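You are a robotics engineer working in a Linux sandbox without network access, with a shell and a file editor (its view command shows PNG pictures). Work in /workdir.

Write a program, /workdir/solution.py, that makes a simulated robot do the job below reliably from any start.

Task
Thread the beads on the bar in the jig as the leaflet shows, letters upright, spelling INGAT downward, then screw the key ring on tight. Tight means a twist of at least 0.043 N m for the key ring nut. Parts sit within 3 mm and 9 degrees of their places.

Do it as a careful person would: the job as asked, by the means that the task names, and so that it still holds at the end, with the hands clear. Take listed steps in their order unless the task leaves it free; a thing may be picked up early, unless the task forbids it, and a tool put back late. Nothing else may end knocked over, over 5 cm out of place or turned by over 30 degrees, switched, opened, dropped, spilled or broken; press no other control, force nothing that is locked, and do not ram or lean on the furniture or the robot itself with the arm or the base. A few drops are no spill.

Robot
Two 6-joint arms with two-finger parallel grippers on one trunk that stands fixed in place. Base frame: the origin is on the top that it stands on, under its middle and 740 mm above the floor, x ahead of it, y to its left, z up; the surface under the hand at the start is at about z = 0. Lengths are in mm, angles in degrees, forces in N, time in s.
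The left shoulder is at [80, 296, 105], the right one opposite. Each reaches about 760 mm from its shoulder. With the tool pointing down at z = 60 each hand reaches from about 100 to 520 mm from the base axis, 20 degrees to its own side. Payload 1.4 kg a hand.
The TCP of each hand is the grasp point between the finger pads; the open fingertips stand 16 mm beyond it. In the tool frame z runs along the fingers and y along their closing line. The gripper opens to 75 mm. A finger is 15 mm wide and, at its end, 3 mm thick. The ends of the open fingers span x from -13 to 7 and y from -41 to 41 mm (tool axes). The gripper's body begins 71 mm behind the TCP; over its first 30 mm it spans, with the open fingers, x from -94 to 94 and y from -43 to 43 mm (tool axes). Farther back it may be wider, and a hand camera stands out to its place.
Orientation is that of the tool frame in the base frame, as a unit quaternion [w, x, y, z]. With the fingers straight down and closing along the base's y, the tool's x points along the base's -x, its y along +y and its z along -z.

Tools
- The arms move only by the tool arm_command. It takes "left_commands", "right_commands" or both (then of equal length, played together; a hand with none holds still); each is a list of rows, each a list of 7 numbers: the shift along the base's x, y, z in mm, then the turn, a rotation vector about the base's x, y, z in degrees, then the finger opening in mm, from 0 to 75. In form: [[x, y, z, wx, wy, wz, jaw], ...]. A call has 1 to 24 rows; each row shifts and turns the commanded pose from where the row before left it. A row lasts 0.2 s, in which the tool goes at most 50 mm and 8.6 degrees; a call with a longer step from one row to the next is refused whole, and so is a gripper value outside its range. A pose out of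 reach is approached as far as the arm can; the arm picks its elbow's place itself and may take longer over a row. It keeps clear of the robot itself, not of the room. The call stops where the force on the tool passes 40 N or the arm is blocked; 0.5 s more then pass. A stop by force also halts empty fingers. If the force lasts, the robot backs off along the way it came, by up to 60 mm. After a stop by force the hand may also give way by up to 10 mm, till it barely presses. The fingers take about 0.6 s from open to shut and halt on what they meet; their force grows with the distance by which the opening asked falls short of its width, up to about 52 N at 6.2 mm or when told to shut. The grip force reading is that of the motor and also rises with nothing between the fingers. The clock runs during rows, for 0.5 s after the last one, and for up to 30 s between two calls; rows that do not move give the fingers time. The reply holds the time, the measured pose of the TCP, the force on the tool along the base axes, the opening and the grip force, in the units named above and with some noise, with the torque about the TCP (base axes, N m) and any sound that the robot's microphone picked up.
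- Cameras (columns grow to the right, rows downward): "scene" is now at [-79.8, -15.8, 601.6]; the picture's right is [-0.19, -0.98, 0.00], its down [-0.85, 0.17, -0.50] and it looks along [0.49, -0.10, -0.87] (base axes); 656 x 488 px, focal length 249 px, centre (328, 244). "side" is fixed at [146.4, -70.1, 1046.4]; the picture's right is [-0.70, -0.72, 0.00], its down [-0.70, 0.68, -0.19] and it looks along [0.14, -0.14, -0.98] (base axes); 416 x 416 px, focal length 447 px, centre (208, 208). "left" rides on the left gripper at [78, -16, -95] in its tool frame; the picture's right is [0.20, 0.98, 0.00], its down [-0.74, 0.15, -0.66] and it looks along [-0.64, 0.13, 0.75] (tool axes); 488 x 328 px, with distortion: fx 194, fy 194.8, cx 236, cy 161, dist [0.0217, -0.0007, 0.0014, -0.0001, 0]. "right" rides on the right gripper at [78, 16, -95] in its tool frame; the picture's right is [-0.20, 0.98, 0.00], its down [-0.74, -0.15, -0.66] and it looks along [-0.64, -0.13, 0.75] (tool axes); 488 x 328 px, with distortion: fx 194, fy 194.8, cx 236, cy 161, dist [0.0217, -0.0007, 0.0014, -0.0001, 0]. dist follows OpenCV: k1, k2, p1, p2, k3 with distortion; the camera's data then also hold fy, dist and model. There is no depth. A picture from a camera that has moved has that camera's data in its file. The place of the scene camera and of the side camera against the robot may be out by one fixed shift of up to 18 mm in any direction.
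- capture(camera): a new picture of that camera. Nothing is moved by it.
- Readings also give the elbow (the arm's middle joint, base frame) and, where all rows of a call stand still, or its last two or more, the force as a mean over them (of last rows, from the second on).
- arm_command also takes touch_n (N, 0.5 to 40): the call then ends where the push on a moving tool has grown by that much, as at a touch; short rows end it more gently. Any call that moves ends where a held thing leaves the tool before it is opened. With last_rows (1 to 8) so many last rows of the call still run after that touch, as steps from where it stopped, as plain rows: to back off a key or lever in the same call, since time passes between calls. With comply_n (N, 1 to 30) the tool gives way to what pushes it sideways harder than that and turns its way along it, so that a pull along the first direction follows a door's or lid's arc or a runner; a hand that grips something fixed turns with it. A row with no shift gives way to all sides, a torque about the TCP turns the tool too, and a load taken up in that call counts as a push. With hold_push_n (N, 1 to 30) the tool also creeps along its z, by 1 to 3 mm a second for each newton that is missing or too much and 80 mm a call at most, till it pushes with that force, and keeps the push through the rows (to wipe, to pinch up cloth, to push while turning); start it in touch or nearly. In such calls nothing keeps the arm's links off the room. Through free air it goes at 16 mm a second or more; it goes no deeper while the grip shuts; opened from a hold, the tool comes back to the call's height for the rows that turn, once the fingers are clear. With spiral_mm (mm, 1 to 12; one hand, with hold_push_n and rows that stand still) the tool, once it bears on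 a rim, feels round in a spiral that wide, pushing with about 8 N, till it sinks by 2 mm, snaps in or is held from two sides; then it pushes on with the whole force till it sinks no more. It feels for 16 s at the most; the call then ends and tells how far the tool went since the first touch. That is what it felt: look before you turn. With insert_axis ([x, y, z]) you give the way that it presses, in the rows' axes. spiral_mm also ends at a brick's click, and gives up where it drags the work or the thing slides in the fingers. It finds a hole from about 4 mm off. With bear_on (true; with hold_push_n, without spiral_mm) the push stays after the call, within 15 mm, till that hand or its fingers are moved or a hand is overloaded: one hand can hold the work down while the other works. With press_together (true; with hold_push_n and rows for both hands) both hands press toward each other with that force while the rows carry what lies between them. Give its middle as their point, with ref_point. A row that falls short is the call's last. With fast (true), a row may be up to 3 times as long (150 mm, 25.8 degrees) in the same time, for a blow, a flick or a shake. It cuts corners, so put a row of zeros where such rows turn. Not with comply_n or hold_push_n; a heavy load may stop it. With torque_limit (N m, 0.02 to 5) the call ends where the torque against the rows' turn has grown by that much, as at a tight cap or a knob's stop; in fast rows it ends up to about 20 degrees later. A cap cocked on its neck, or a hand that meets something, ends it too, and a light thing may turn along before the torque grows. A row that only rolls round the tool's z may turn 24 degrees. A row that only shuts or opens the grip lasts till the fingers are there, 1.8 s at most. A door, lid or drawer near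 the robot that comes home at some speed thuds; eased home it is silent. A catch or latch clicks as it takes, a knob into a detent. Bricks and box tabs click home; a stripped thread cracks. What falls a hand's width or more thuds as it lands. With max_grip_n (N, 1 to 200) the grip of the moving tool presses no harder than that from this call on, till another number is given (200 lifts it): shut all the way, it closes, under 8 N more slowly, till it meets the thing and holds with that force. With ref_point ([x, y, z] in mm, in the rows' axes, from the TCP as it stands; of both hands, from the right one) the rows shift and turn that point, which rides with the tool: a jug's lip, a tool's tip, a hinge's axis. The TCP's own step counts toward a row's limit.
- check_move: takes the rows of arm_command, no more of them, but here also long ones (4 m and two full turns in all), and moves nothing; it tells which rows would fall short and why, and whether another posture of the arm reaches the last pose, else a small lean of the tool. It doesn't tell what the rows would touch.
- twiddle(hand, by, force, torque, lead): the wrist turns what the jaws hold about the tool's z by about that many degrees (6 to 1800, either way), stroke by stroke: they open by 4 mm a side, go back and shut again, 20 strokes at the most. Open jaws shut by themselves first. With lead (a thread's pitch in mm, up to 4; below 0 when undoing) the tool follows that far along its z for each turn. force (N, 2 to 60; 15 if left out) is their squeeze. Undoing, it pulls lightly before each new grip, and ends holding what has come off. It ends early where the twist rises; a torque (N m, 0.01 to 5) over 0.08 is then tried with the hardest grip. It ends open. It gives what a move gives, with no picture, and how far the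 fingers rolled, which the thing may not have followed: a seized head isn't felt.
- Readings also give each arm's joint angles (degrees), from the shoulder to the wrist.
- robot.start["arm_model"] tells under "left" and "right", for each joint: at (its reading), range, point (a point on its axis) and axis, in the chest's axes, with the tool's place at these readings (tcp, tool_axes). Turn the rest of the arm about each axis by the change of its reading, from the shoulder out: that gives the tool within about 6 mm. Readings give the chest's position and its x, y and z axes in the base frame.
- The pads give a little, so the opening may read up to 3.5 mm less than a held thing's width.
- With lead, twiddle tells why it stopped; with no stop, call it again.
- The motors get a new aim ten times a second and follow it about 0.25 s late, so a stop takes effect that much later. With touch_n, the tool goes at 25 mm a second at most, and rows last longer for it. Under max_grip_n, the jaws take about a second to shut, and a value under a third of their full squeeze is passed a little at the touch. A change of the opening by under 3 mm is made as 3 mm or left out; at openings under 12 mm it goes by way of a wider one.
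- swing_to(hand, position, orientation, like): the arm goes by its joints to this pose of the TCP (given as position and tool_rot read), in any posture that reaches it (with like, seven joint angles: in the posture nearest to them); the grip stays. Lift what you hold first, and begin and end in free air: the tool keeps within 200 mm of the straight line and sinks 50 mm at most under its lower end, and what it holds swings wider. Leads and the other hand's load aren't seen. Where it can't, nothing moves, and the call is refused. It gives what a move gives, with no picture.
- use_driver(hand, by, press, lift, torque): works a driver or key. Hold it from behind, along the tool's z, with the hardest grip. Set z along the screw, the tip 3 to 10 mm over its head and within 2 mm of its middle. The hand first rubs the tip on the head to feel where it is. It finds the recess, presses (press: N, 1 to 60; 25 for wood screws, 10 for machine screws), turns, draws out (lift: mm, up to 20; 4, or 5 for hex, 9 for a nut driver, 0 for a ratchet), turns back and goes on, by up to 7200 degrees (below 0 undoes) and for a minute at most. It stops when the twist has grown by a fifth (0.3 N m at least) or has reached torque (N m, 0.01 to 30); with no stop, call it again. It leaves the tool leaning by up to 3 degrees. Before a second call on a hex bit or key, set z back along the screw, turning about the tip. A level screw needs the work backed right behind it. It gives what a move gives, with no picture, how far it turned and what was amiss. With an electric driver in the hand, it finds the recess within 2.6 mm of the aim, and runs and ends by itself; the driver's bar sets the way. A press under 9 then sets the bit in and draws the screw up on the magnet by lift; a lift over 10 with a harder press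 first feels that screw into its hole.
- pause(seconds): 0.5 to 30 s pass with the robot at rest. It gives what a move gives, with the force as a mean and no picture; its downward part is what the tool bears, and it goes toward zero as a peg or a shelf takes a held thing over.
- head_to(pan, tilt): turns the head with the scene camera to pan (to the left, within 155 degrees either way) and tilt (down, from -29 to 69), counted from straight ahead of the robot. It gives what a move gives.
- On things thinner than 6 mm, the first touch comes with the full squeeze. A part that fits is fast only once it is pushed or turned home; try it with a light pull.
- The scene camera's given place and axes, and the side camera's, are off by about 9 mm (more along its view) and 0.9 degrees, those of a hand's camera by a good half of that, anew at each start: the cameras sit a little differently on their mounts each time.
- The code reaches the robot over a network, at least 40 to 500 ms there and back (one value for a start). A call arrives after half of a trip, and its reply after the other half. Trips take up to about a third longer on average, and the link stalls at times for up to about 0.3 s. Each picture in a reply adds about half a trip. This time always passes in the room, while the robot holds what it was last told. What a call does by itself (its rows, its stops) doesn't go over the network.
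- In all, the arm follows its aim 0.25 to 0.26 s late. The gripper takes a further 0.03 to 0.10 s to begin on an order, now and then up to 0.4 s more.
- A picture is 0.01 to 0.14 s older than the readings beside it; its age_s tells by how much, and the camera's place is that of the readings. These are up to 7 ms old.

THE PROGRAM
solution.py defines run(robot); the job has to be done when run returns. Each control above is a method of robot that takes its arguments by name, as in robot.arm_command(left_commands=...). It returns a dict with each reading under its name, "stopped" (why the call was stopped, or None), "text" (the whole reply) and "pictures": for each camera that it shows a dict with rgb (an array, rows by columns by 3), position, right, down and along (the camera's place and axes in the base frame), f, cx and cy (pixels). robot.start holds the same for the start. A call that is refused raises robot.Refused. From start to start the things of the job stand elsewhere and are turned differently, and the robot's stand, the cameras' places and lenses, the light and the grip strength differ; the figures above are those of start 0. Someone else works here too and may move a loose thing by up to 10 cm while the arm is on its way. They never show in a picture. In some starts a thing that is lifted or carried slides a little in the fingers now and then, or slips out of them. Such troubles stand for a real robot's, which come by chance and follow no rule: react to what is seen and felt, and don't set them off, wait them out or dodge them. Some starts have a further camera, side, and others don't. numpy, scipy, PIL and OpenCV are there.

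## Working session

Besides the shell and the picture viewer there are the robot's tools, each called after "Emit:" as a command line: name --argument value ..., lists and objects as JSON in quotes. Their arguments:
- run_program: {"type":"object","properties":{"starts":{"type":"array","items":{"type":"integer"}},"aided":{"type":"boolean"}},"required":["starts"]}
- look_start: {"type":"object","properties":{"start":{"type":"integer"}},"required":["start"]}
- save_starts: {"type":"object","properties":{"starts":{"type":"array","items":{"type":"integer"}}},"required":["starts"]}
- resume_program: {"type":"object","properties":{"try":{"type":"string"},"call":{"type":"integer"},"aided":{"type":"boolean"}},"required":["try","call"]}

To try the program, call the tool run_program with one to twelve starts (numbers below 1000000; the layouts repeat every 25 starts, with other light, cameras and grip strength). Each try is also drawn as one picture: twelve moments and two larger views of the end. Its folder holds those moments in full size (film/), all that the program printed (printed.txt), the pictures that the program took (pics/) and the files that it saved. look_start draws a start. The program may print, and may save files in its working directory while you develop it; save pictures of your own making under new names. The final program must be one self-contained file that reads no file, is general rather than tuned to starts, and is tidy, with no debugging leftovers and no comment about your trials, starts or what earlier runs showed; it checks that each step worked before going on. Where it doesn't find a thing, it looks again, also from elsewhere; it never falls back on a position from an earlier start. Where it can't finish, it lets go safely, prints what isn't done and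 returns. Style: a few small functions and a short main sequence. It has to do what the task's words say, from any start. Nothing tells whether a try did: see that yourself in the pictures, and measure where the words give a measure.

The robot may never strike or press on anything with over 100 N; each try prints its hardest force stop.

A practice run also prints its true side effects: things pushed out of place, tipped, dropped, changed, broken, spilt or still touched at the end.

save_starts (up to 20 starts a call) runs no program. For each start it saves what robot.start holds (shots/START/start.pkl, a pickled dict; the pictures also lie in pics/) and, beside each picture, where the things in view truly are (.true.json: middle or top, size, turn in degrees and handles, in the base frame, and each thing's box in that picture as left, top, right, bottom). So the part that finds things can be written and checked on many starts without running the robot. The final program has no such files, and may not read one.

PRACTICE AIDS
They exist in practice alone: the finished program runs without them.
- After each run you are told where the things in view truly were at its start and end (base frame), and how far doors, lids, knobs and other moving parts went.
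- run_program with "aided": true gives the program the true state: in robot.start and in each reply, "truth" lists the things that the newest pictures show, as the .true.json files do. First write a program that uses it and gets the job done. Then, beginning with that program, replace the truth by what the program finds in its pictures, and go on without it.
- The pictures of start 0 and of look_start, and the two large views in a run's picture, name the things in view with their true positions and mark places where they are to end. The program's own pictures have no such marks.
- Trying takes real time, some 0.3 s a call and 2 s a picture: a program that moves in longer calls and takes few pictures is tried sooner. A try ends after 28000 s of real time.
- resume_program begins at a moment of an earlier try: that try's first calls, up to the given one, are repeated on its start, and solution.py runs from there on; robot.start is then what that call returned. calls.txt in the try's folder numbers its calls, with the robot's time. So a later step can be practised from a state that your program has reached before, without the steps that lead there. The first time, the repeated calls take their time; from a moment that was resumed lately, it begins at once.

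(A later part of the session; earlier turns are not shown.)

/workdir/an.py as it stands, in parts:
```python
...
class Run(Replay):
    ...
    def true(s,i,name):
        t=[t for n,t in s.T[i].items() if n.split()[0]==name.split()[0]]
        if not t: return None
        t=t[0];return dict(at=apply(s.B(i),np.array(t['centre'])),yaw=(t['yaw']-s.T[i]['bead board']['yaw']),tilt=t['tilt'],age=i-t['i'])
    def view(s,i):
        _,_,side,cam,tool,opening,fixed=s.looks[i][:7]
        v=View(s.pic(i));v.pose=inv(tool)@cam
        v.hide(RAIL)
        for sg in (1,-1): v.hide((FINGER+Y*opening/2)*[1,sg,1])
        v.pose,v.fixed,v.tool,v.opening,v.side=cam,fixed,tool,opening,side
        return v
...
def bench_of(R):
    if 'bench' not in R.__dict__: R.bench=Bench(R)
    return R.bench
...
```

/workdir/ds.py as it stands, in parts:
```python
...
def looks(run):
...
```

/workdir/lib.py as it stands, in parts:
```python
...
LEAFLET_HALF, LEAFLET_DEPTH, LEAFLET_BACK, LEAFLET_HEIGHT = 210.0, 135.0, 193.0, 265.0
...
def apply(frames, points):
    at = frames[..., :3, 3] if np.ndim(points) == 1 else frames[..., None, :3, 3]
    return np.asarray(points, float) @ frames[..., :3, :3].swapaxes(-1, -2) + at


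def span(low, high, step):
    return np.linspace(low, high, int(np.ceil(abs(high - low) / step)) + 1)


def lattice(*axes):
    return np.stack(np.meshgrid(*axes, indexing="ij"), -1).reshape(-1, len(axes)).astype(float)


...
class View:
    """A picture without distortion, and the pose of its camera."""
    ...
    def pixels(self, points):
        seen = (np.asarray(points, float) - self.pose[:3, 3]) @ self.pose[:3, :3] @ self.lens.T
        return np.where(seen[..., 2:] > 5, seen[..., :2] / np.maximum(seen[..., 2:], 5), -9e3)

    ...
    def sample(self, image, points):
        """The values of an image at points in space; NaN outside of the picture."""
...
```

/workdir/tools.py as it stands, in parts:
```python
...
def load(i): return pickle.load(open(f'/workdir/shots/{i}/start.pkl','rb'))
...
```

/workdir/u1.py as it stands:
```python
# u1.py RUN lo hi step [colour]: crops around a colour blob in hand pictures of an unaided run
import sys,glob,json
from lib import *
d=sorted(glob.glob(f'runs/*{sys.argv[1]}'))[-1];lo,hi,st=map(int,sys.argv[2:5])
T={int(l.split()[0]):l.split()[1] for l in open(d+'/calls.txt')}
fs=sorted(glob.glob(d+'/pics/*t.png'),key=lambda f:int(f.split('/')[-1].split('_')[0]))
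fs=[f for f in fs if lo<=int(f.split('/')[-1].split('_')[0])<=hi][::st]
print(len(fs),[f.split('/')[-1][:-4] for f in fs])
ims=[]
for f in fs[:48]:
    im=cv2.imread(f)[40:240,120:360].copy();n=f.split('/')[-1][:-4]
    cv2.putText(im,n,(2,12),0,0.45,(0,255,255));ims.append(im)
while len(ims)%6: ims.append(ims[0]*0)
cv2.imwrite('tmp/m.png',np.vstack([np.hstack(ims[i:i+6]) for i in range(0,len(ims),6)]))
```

View /workdir/tmp/m.png

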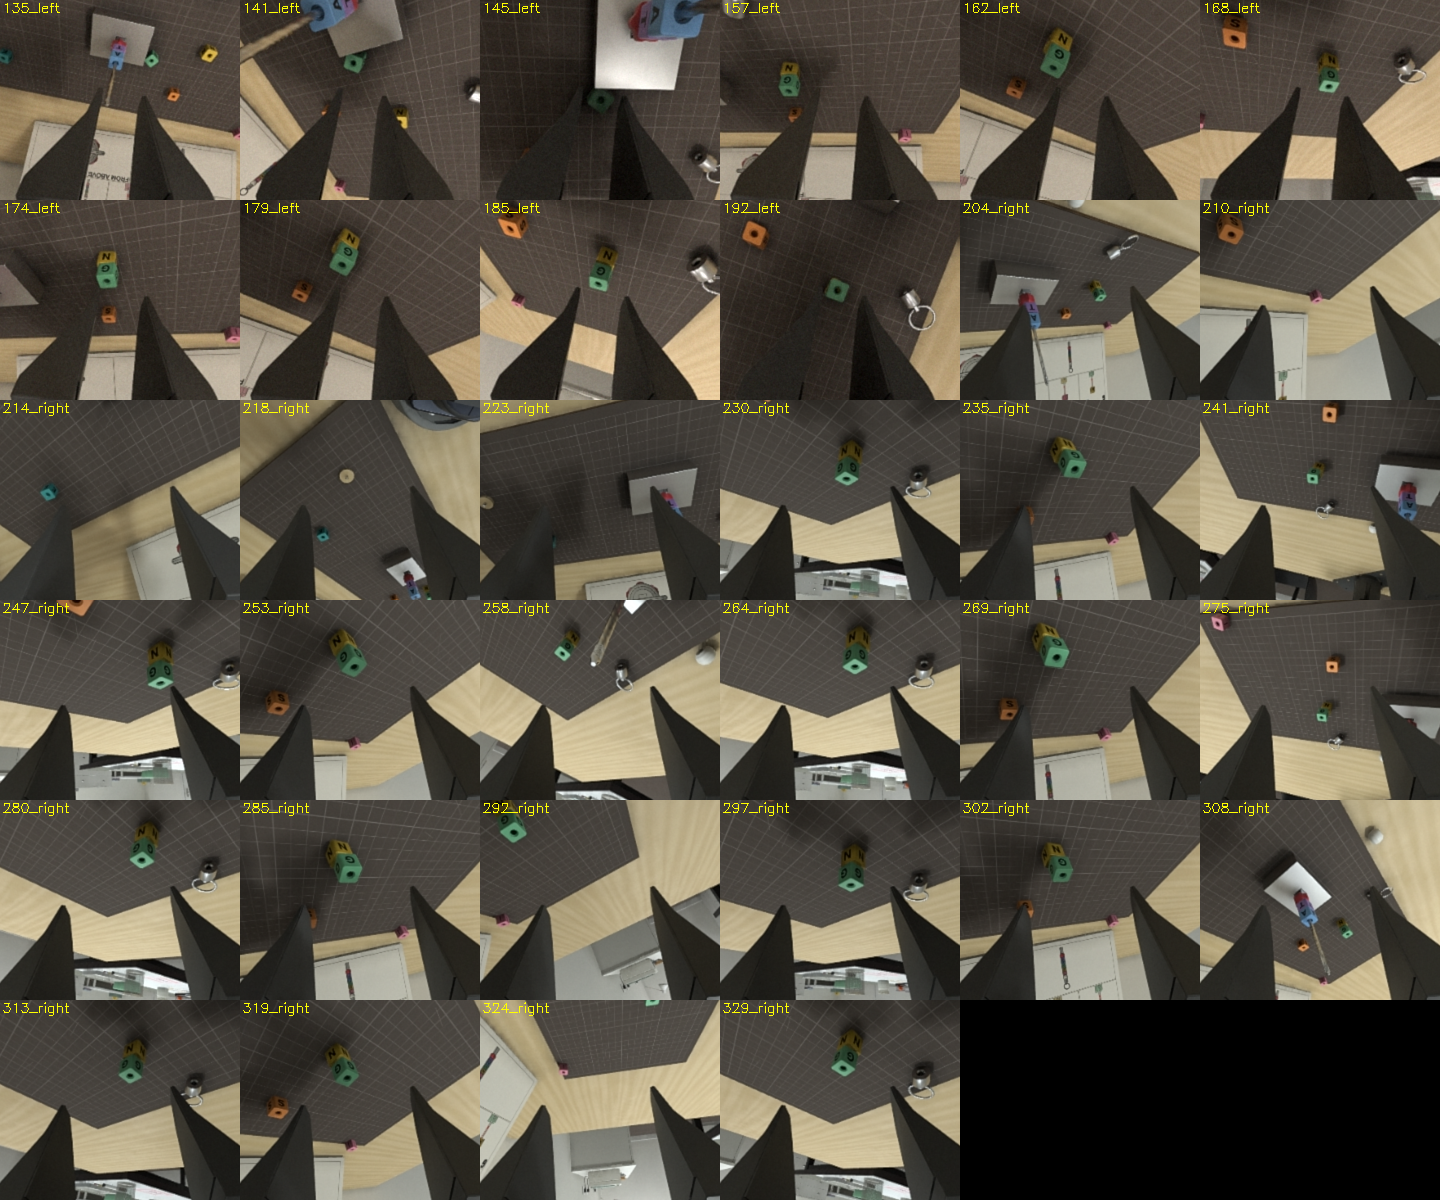

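```bash
cd /workdir; export OMP_NUM_THREADS=1; python3 u1.py 048_start201 1100 1260 2; sed -n '140,160p' runs/048_start201/calls.txt | tr '\n' ';'
```

```text
24 ['1100_left', '1106_left', '1112_left', '1123_left', '1128_left', '1136_left', '1144_left', '1149_left', '1154_left', '1163_left', '1167_left', '1172_left', '1178_left', '1186_left', '1190_left', '1197_left', '1206_left', '1212_left', '1218_left', '1224_left', '1240_left', '1245_left', '1251_left', '1255_left']
140 388.3 s arm_command;141 390.0 s arm_command;142 390.2 s capture;143 397.6 s arm_command;144 398.5 s arm_command;145 398.8 s capture;146 405.0 s arm_command;147 405.2 s capture;148 410.5 s arm_command;149 410.7 s capture;150 417.2 s arm_command;151 420.8 s arm_command;152 421.0 s capture;153 428.3 s arm_command;154 431.3 s arm_command;155 431.5 s capture;156 434.1 s arm_command;157 438.0 s arm_command;158 438.3 s capture;159 441.1 s arm_command;160 442.4 s arm_command;
```

View /workdir/tmp/m.png

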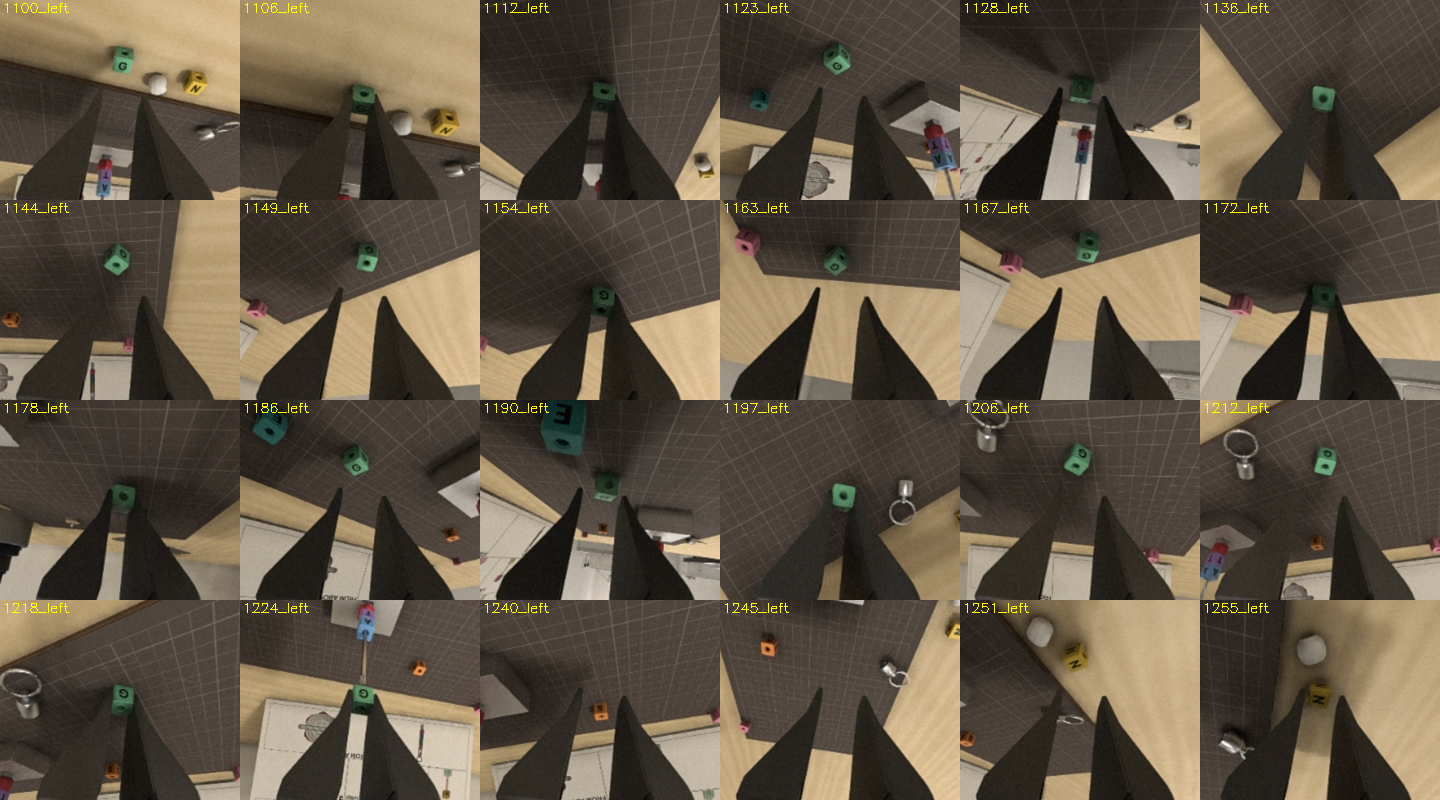

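```bash
cd /workdir; ls start0/pics shots | head -60; python3 - <<'E'
import json,glob
f=sorted(glob.glob('shots/*/pics/*scene.true.json'))[0];print(f)
d=json.load(open(f));print(json.dumps(d)[:2500])
E
cat an.py; cat mk.sh; ls dev tmp | head -80
```

```text
shots:
0
1
10
12
13
14
15
16
17
19
2
20
21
22
23
24
25
26
3
36
4
5
6
7
8
9

start0/pics:
000_left.json
000_left.png
000_right.json
000_right.png
000_scene.json
000_scene.png
000_side.json
000_side.png
shots/0/pics/000_scene.true.json
{"time_s": 0.0, "things": [{"name": "red flower bead", "centre": [401.0, -309.0, 15.0], "size": [17.0, 17.0, 14.0], "yaw": -172.0, "tilt": 0, "foot_top_z": [8.0, 22.0], "box": [393, 188, 399, 194]}, {"name": "purple letter bead", "centre": [253.0, -38.0, 15.0], "size": [14.0, 14.0, 14.0], "yaw": 131.0, "tilt": 0, "foot_top_z": [8.0, 22.0], "box": [314, 243, 321, 251]}, {"name": "blue letter bead", "centre": [463.0, -197.0, 15.0], "size": [14.0, 14.0, 14.0], "yaw": 58.0, "tilt": 0, "foot_top_z": [8.0, 22.0], "box": [353, 178, 359, 185]}, {"name": "green letter bead", "centre": [202.0, -274.0, 7.0], "size": [14.0, 14.0, 14.0], "yaw": 47.0, "tilt": 0, "foot_top_z": [0.0, 14.0], "box": [403, 246, 411, 254]}, {"name": "yellow letter bead", "centre": [513.0, -246.0, 15.0], "size": [14.0, 14.0, 14.0], "yaw": 58.0, "tilt": 0, "foot_top_z": [8.0, 22.0]}, {"name": "pink letter bead", "centre": [358.0, -171.0, 15.0], "size": [14.0, 14.0, 14.0], "yaw": 133.0, "tilt": 0, "foot_top_z": [8.0, 22.0], "box": [353, 205, 359, 213]}, {"name": "white round bead", "centre": [72.0, -70.0, 8.0], "size": [17.0, 17.0, 14.0], "yaw": -133.0, "tilt": 100, "foot_top_z": [-4.0, 20.0], "box": [340, 308, 348, 315]}, {"name": "key ring nut", "centre": [459.0, -478.0, 15.0], "size": [24.0, 14.0, 38.0], "yaw": 126.0, "tilt":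 90, "foot_top_z": [8.0, 22.0], "box": [434, 166, 446, 174]}, {"name": "charm bar", "centre": [318.0, -240.0, 76.0], "size": [10.0, 10.0, 130.0], "yaw": -45.0, "tilt": 0, "foot_top_z": [11.0, 142.0], "box": [381, 185, 392, 215]}, {"name": "teal letter bead", "centre": [477.0, -308.0, 15.0], "size": [14.0, 14.0, 14.0], "yaw": -55.0, "tilt": 0, "foot_top_z": [8.0, 22.0]}, {"name": "bead board", "centre": [332.0, -226.0, 15.0], "size": [560.0, 230.0, 30.0], "yaw": -45.0, "tilt": 0, "foot_top_z": [0.0, 30.0], "box": [286, 149, 446, 317]}, {"name": "orange letter bead", "centre": [301.0, -124.0, 15.0], "size": [14.0, 14.0, 14.0], "yaw": -48.0, "tilt": 0, "foot_top_z": [8.0, 22.0], "box": [341, 224, 348, 231]}, {"name": "bead charm leaflet", "centre": [556.0, -69.0, 133.0], "size": [420.0, 193.0, 265.0], "yaw": -42.0, "tilt": 0, "foot_top_z": [0.0, 265.0], "box": [228, 48, 365, 227]}]}
exec(open('/workdir/lib.py').read())
from tools import *
import os,time,sys
np.set_printoptions(precision=1,suppress=True,linewidth=200)
KEYS=['red','purple','blue','green','yellow','pink','white','key','orange','teal']
class Run(Replay):
    def __init__(s,run):
        super().__init__(run);s.name=run;s.T=[];T={}
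        for i,(n,k,r) in enumerate(s.log):
            if r.get('truth'): T=dict(T,**{t['name']:dict(t,i=i) for t in r['truth']})
            s.T.append(T)
        s.calls=[n for n in s.notes if n[1]=='call'];s.looks={n[0]:n for n in s.notes if n[1]=='look'}
    def B(s,i):
        b=s.T[i]['bead board'];return inv(pose(spin(Z,b['yaw']),[*b['centre'][:2],0]))
    def true(s,i,name):
        t=[t for n,t in s.T[i].items() if n.split()[0]==name.split()[0]]
        if not t: return None
        t=t[0];return dict(at=apply(s.B(i),np.array(t['centre'])),yaw=(t['yaw']-s.T[i]['bead board']['yaw']),tilt=t['tilt'],age=i-t['i'])
    def view(s,i):
        _,_,side,cam,tool,opening,fixed=s.looks[i][:7]
        v=View(s.pic(i));v.pose=inv(tool)@cam
        v.hide(RAIL)
        for sg in (1,-1): v.hide((FINGER+Y*opening/2)*[1,sg,1])
        v.pose,v.fixed,v.tool,v.opening,v.side=cam,fixed,tool,opening,side
        return v
    def err(s,i,name,P):
        t=s.true(i,name)
        if P is None or t is None: return 'none'
        c=apply(P,Z*12.3*(name=='key ring'));tilt=np.degrees(np.arccos(np.clip(P[2,2],-1,1)))
        m={'red':60,'key':180}.get(name.split()[0],90)
        yaw=(np.degrees(np.arctan2(P[1,0],P[0,0]))-t['yaw']+m/2)%m-m/2
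        return f"e{c-t['at']} tilt {tilt:.0f}/{t['tilt']} dyaw {yaw:.0f}"+(f" age{t['age']}" if t['age'] else '')
    def show(s,lo=0,hi=1e9,only=None):
        for n in s.calls:
            i,_,f,i0,before,after,r,exc,cpu=n
            if not lo<=i<=hi or only and f not in only: continue
            part=[x for x in after if isinstance(x,dict) and 'name' in x];arm=[x for x in after if isinstance(x,dict) and 'side' in x]
            fx='' if i not in s.looks else ('F' if s.looks[i][6] else 'u')
            o=f'{i0}-{i}{fx} {f} '
            if f=='recognise': o+=f"{part[0]['name']} {r[0]:.1f} {r[1][:3,3]} "+s.err(i,part[0]['name'],r[1])
            elif f=='best_plan': o+=f"ease {r[0]:.1f} threads {r[4]} jaw {r[2]}" if r else ''
            elif f in('carry','slip_over_tip','take') and arm[0]['load']:
                a=arm[0];t=s.true(i,a['load']);o+=f"{r} jaw {a['opening']} held {a['held'][:3,3]} "+s.err(i,a['load'],a['tool']@a['held'])+f" true {t['at']-[*BAR,0]}"
            elif part and f in('examine','locate','find','approach','inspect','is_on_bar'): o+=f"{part[0]['name']} {r} {part[0]['pose'][:3,3] if part[0]['pose'] is not None else ''} "+s.err(i,part[0]['name'],part[0]['pose'])
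            elif f=='stroke': o+=f"{r} jaw {arm[0]['opening']}"
            print(o,exc or '')
    def crop(s,i,at=None,half=50,k=3):
        v=s.view(i);im=v.rgb.astype(np.uint8)
        if at is None: return im
        c=v.pixels(at).round().astype(int);im=np.pad(im,((200,200),(200,200),(0,0)));c=np.clip(c,-100,[580,420])+200
        return up(im[c[1]-half:c[1]+half,c[0]-half:c[0]+half],k)
SPEC=dict(zip(KEYS,CHARM+SPARES))
PARTS={k:Part(*s) for k,s in SPEC.items()}
def bench_of(R):
    if 'bench' not in R.__dict__: R.bench=Bench(R)
    return R.bench
def full_view(R,i):
    b=bench_of(R);b.threaded=sum(1 for n in R.calls if n[2]==('thread' if R.name<'026' else 'bring_on_bar' if R.name<'037' else 'mount') and not n[7] and n[0]<i)
    v=R.view(i);a=[x for x in b.arms if x.side==v.side][0];a.balance=0
    if not v.fixed:
        js=[j for j in R.looks if j<i and R.looks[j][6] and R.looks[j][2]==v.side]
        if js: a.balance=full_view(R,js[-1]).balance
    a.look=lambda:v;v=b.look(a);v.balance=a.balance;return v
def zoom(v,img,at,half=32,k=4):
    c=np.clip(v.pixels(at).round().astype(int),-100,[580,420])+200
    if img.ndim==2: img=np.dstack([np.clip(127+127*img,0,255)]*3)
    im=np.pad(img.astype(np.uint8),((200,200),(200,200),(0,0)))
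    return up(im[c[1]-half:c[1]+half,c[0]-half:c[0]+half],k)
if __name__=='__main__':
    a=sys.argv;Run(a[1]).show(int(a[2]) if a[2:] else 0,int(a[3]) if a[3:] else 1e9,a[4].split(',') if a[4:] else None)
#!/bin/bash
cd /workdir; cat src/*.py > lib.py
if [ -n "$1" ]; then cat lib.py dev/harness.py dev/$1.py > solution.py; fi
if [ -n "$2" ]; then python3 -c "
import base64,zlib,sys
print('BLOB=%r'%base64.b64encode(zlib.compress(open('$2','rb').read())))" >> solution.py; fi
dev:
base0.py
cheat.py
e10.py
e11.py
e12.py
e13.py
e14.py
e15.py
e2.py
e3.py
e4.py
e5.py
e6.py
e7.py
e8.py
e9.py
full.py
harness.py
selfcol.py
tq.py

tmp:
005_start2.pkl
005_start7.pkl
005_start9.pkl
a.png
avgletters.pkl
b3.pkl
cands0.pkl
cands1.pkl
ds2.pkl
faces.pkl
flips.pkl
g12.pkl
h4.pkl
letters.pkl
m.png
m0.png
m1.png
m2.png
nutfeat.pkl
nutfit0.pkl
nutfit1.pkl
nutset.pkl
nutviews.pkl
updown.pkl
```

Emit:
look_start --start 5

```text
clock: 0.0
left_position: [306.0, 293.2, 115.5]
left_tool_rot: [-0.004, -0.003, 1.0, -0.008]
left_ft_force: [-0.5, -0.2, 0.3]
left_torque: [0.01, 0.0, -0.01]
left_opening: 75.0
left_gripper_force: 0.0
left_joint angles: [0.8, 4.4, 0.0, 102.3, 73.8, 89.0, 1.1]
left_elbow: [99.9, 299.0, 368.0]
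right_position: [399.2, -293.8, 121.4]
right_tool_rot: [-0.008, 0.004, 1.0, 0.006]
right_ft_force: [0.3, 0.6, 0.2]
right_torque: [0.0, -0.02, 0.03]
right_opening: 75.0
right_gripper_force: 0.0
right_joint angles: [0.6, 25.9, 0.0, 73.7, 81.3, 89.3, 1.0]
right_elbow: [195.0, -299.0, 342.8]
chest position: [-0.1, -0.0, 104.8]
chest axes: [[1.0, 0.0, 0.0], [0.0, 1.0, 0.0], [0.0, 0.0, 1.0]]
head pan, tilt: [-4.4, 56.1]
pictures: runs/049_start5/pics/000_scene.png, runs/049_start5/pics/000_right.png, runs/049_start5/pics/000_left.png, runs/049_start5/pics/000_side.png
```

```bash
cd /workdir; python3 - <<'E'
import cv2,numpy as np
a=cv2.imread('runs/049_start5/pics/000_scene.png');print(a.shape)
b=cv2.imread('runs/049_start5/pics/000_side.png');print(b.shape)
A=cv2.resize(a[20:300,200:500],None,fx=3,fy=3,interpolation=cv2.INTER_CUBIC)
c=cv2.imread('runs/048_start203/film.png')[700:860,330:470]
c=cv2.resize(c,None,fx=5.25,fy=5.25,interpolation=cv2.INTER_CUBIC)
cv2.imwrite('tmp/m.png',np.hstack([A,c[:840]]))
E
ls pics; ls runs/048_start203/film
```

```text
(488, 656, 3)
(416, 416, 3)
00_0s.png
01_43s.png
02_89s.png
03_132s.png
04_198s.png
05_249s.png
06_360s.png
07_450s.png
08_634s.png
09_882s.png
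10_980s.png
11_1110s.png
```

View /workdir/tmp/m.png

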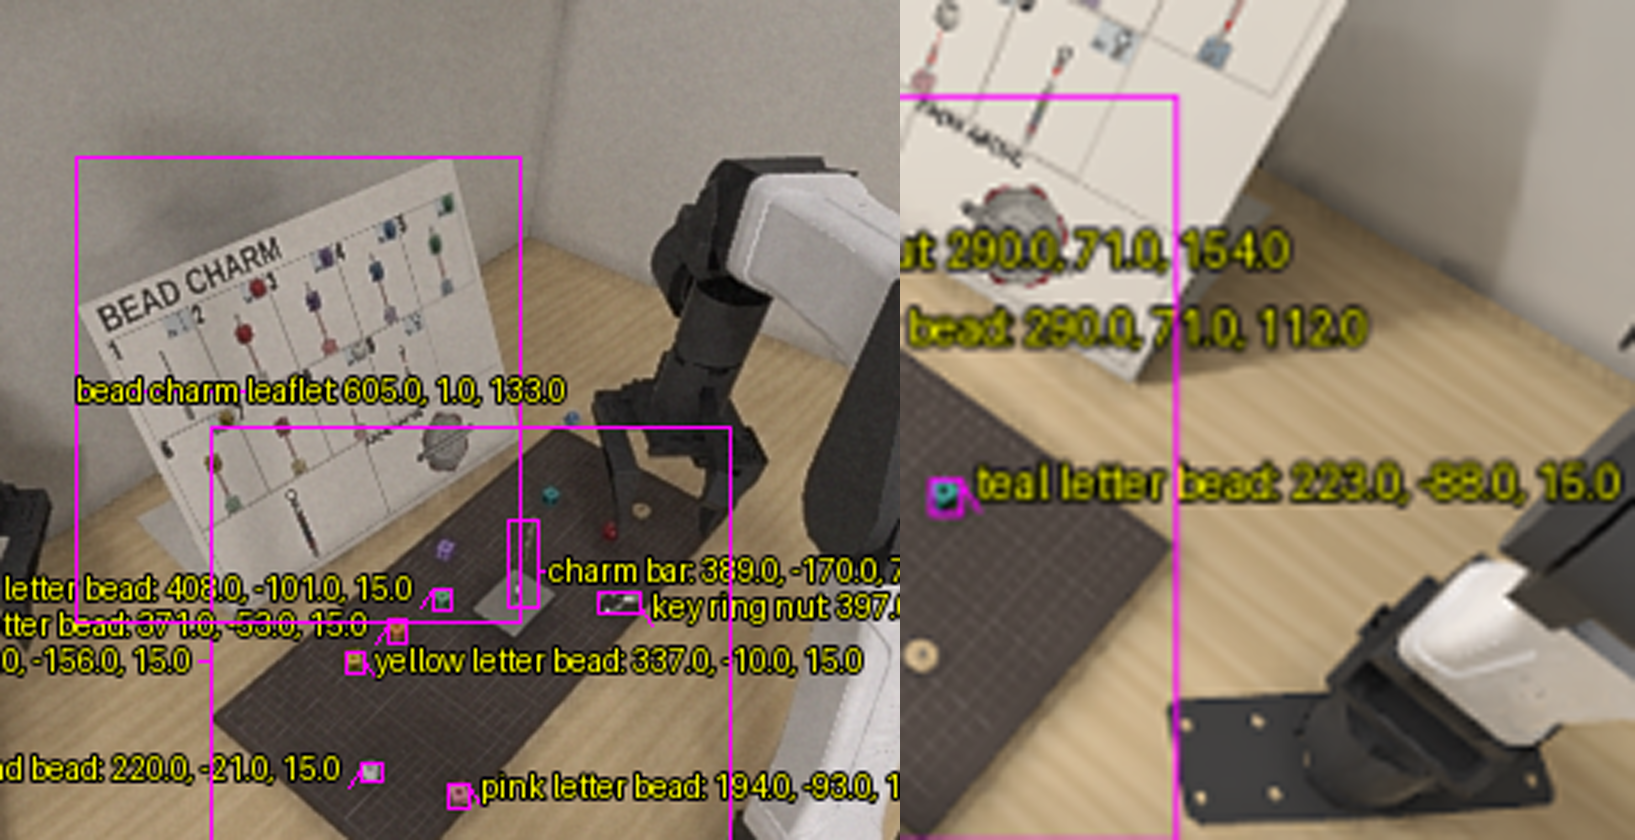

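```bash
cd /workdir; export OMP_NUM_THREADS=1; cat > u2.py <<'E'
from an import *
import glob
f=lambda a:(a+30)%60-30
for d in sorted(glob.glob('runs/0*')):
    if d[5:8]<sys.argv[1] or not os.path.exists(d+'/log.pkl'): continue
    R=Run(d[5:]);n=len(R.log)-1;o=[]
    for c in R.calls:
        i,_,fn,i0,before,after,r,exc,cpu=c
        part=[x for x in after if isinstance(x,dict) and 'name' in x];arm=[x for x in after if isinstance(x,dict) and 'side' in x]
        if fn=='approach' and part[0]['name']=='red bead' and r:
            P=part[0]['pose'];t=R.true(i,'red');o=[f"est-true {f(np.degrees(np.arctan2(P[1,0],P[0,0]))-t['yaw']):4.0f}"];y0=t['yaw'];
        if fn in('take','carry','slip_over_tip') and arm[0]['load']=='red bead':
            a=arm[0];P=a['tool']@a['held'];t=R.true(i,'red')
            o.append(f"{fn} {f(np.degrees(np.arctan2(P[1,0],P[0,0]))-t['yaw']):4.0f}"+(f" jaw {a['opening']:.1f} rel {f(np.degrees(np.arctan2(-a['tool'][0,1],a['tool'][1,1]))-t['yaw']):4.0f}" if fn=='take' else ''))
            last=i
    try: print(d[5:],*o,'| after',round(f(R.true(last+4,'red')['yaw'])),'end',round(f(R.true(n,'red')['yaw']+3)))
    except Exception as e: print(d,e)
E
python3 u2.py 038
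```

```text
038_start110 est-true   -3 take   -6 jaw 15.5 rel   -6 carry   -6 slip_over_tip   -6 | after 7 end 6
038_start116 est-true   -2 take   -0 jaw 16.1 rel   30 carry   -0 slip_over_tip    0 | after -1 end 2
038_start117 est-true   -0 take   -1 jaw 16.6 rel   -1 carry   -1 slip_over_tip   -0 | after 3 end 6
038_start119 est-true   -2 take   -2 jaw 16.0 rel   -2 carry   -2 slip_over_tip   -2 | after 0 end 0
039_start103 est-true   -1 take   -1 jaw 15.8 rel   29 carry    7 slip_over_tip    7 | after -7 end -7
039_start116 est-true   -2 take   -3 jaw 15.6 rel   27 carry   -2 slip_over_tip   -2 | after 2 end 1
039_start117 est-true    1 take    1 jaw 16.6 rel    1 carry    0 slip_over_tip    0 | after -10 end -9
039_start122 est-true   -1 take   -1 jaw 16.4 rel   -1 carry   -1 slip_over_tip   -2 | after 0 end 0
040_start125 est-true   -0 take   -0 jaw 16.5 rel   -0 carry    0 slip_over_tip    0 | after -1 end 0
040_start127 est-true    2 take    2 jaw 16.4 rel    2 carry    2 slip_over_tip    2 | after -7 end -8
040_start129 est-true    0 take   -1 jaw 16.4 rel   -1 carry   -1 slip_over_tip   -2 | after 3 end 6
040_start130 est-true    0 take    1 jaw 15.7 rel    1 carry    2 slip_over_tip    2 slip_over_tip    2 | after -12 end -12
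040_start131 est-true    1 take    0 jaw 15.9 rel  -30 carry    1 slip_over_tip   -0 | after -1 end -2
041_start129 est-true    1 take    5 jaw 15.5 rel    5 carry    5 slip_over_tip    6 | after 12 end 12
041_start132 est-true    2 take    0 jaw 16.0 rel  -30 carry   -0 slip_over_tip   -0 | after -4 end -7
041_start133 est-true   -0 take    0 jaw 16.4 rel    0 carry    0 slip_over_tip    0 | after 0 end -1
041_start134 est-true    0 take    0 jaw 16.2 rel  -30 carry    0 slip_over_tip    1 | after 3 end 3
043_start138 est-true    0 take   -7 jaw 15.5 rel   23 carry   -8 slip_over_tip   -7 | after 5 end 4
043_start140 est-true    1 take    2 jaw 16.3 rel  -28 carry    2 slip_over_tip    2 | after 2 end 3
043_start146 est-true    0 take    0 jaw 16.4 rel    0 carry   -0 slip_over_tip    0 | after 0 end 0
043_start147 est-true   -2 take   -2 jaw 16.3 rel   -2 carry   -2 slip_over_tip   -2 | after 1 end 1
043_start149 est-true   -2 take    7 jaw 15.5 rel    7 carry    8 slip_over_tip    7 | after -9 end -9
043_start150 est-true   -1 take   -1 jaw 16.4 rel   -1 carry   -1 slip_over_tip   -1 | after -6 end -8
044_start139 est-true   -1 take    0 jaw 15.8 rel    0 carry   -0 slip_over_tip   -0 | after 1 end 1
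044_start141 est-true   -0 take    1 jaw 15.8 rel  -29 carry    2 slip_over_tip    1 | after -1 end -2
044_start142 est-true   -2 take   -3 jaw 16.5 rel   -3 carry   -3 slip_over_tip   -3 | after 3 end 2
044_start144 est-true   -1 take    0 jaw 15.7 rel    0 carry    0 slip_over_tip   -0 | after -5 end -4
045_start156 est-true    1 take   -0 jaw 16.0 rel   30 carry   -0 slip_over_tip    0 | after -8 end -5
045_start164 est-true   -3 take   -4 jaw 16.2 rel   -4 carry   -4 slip_over_tip   -4 | after -3 end -5
045_start166 est-true   -0 take    2 jaw 15.6 rel  -28 carry    2 slip_over_tip    2 | after 0 end 0
046_start156 est-true    1 take    1 jaw 16.0 rel  -29 carry    1 slip_over_tip    1 | after -24 end -26
046_start160 est-true   -2 take   -0 jaw 15.9 rel   -0 carry   -1 slip_over_tip   -1 | after 1 end 1
046_start171 est-true   -2 take   -3 jaw 16.4 rel   -3 carry   -3 slip_over_tip   -3 | after 3 end 3
046_start176 est-true   -3 take   -4 jaw 15.5 rel   -4 carry   -4 slip_over_tip   -5 | after -30 end -29
047_start152 est-true   -1 take   -2 jaw 16.4 rel   -2 carry   -2 slip_over_tip   -2 | after 2 end 1
047_start153 est-true    0 take    2 jaw 15.5 rel  -28 carry    9 slip_over_tip    9 | after -10 end -9
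047_start155 est-true    2 take   16 jaw 16.0 rel   16 carry   16 slip_over_tip   16 | after -25 end -25
047_start170 est-true   -1 take   -1 jaw 16.3 rel   29 carry  -19 slip_over_tip  -19 | after 10 end 10
047_start173 est-true    2 take    2 jaw 16.3 rel  -28 carry   22 slip_over_tip   23 | after -22 end -22
047_start174 est-true    1 take    1 jaw 15.7 rel    1 carry    1 slip_over_tip    1 | after -6 end -6
```

```bash
cd /workdir; export OMP_NUM_THREADS=1; cat > u3.py <<'E'
import sys,glob
from lib import *
d=sorted(glob.glob(f'runs/*{sys.argv[1]}'))[-1];lo,hi=map(int,sys.argv[2:4])
fs=sorted(glob.glob(d+'/pics/*t.png'),key=lambda f:int(f.split('/')[-1].split('_')[0]))
fs=[f for f in fs if lo<=int(f.split('/')[-1].split('_')[0])<=hi]
ims=[]
for f in fs:
    im=cv2.imread(f);L=np.log(im+5.0);g=cv2.GaussianBlur(L[...,1]-L[...,2],(0,0),5)
    y,x=np.unravel_index(g.argmax(),g.shape);im=np.pad(im,((30,30),(30,30),(0,0)))[y+8:y+52,x+8:x+52]
    im=cv2.resize(np.uint8(np.clip(im*(230/np.percentile(im[12:32,12:32],98)),0,255)),None,fx=4,fy=4,interpolation=cv2.INTER_CUBIC)
    cv2.putText(im,f.split('/')[-1][:-9],(2,12),0,0.45,(0,0,255));ims.append(im)
while len(ims)%8: ims.append(ims[0]*0)
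cv2.imwrite('tmp/m.png',np.vstack([np.hstack(ims[i:i+8]) for i in range(0,len(ims),8)]))
E
python3 u3.py 048_start201 1090 1226
cat > u4.py <<'E'
from an import *
import glob
best=[]
for d in sorted(glob.glob('runs/04[4-7]*')):
    R=Run(d[5:]);l=R.T[0].get('bead charm leaflet')
    if not l: continue
    b=bench_of(R)
    up_=np.array([0,LEAFLET_DEPTH,LEAFLET_HEIGHT]);w=up_/norm(up_)
    g=lattice(span(110,0,0.25),span(60,210,0.25));P=apply(b.leaflet,np.outer(g[:,0],w)+np.outer(g[:,1],X)).reshape(441,601,3)
    for i,n in R.looks.items():
        if not n[6]: continue
        v=View.__new__(View);v.pose=n[3];v.lens=np.array([[194,0,236],[0,194,161],[0,0,1.]])
        q=v.pixels(P[[100,100,400],[100,500,100]]);a,c=q[1]-q[0],q[2]-q[0]
        if (q>10).all() and (q[:,0]<478).all() and (q[:,1]<230).all() and ((q[:,1]<150)|(abs(q[:,0]-236)>90)).all(): best.append((abs(a[0]*c[1]-a[1]*c[0]),d[5:],i,P))
best.sort(key=lambda x:-x[0]);ims=[];seen=set()
for a,d,i,P in best:
    if d in seen: continue
    seen.add(d);v=Run(d).view(i);im=np.nan_to_num(v.sample(v.rgb,P));ims.append(np.uint8(np.clip(im*240/np.percentile(im,95),0,255))[...,::-1]);print(a,d,i)
    if len(ims)==4: break
cv2.imwrite('tmp/a.png',np.vstack([np.hstack(ims[:2]),np.hstack(ims[2:])]))
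E
python3 u4.py
```

```text
12982.40574340383 044_start139 377
9167.150067504212 046_start156 103
8493.599866454586 047_start153 17
8230.64501256092 047_start152 23
```

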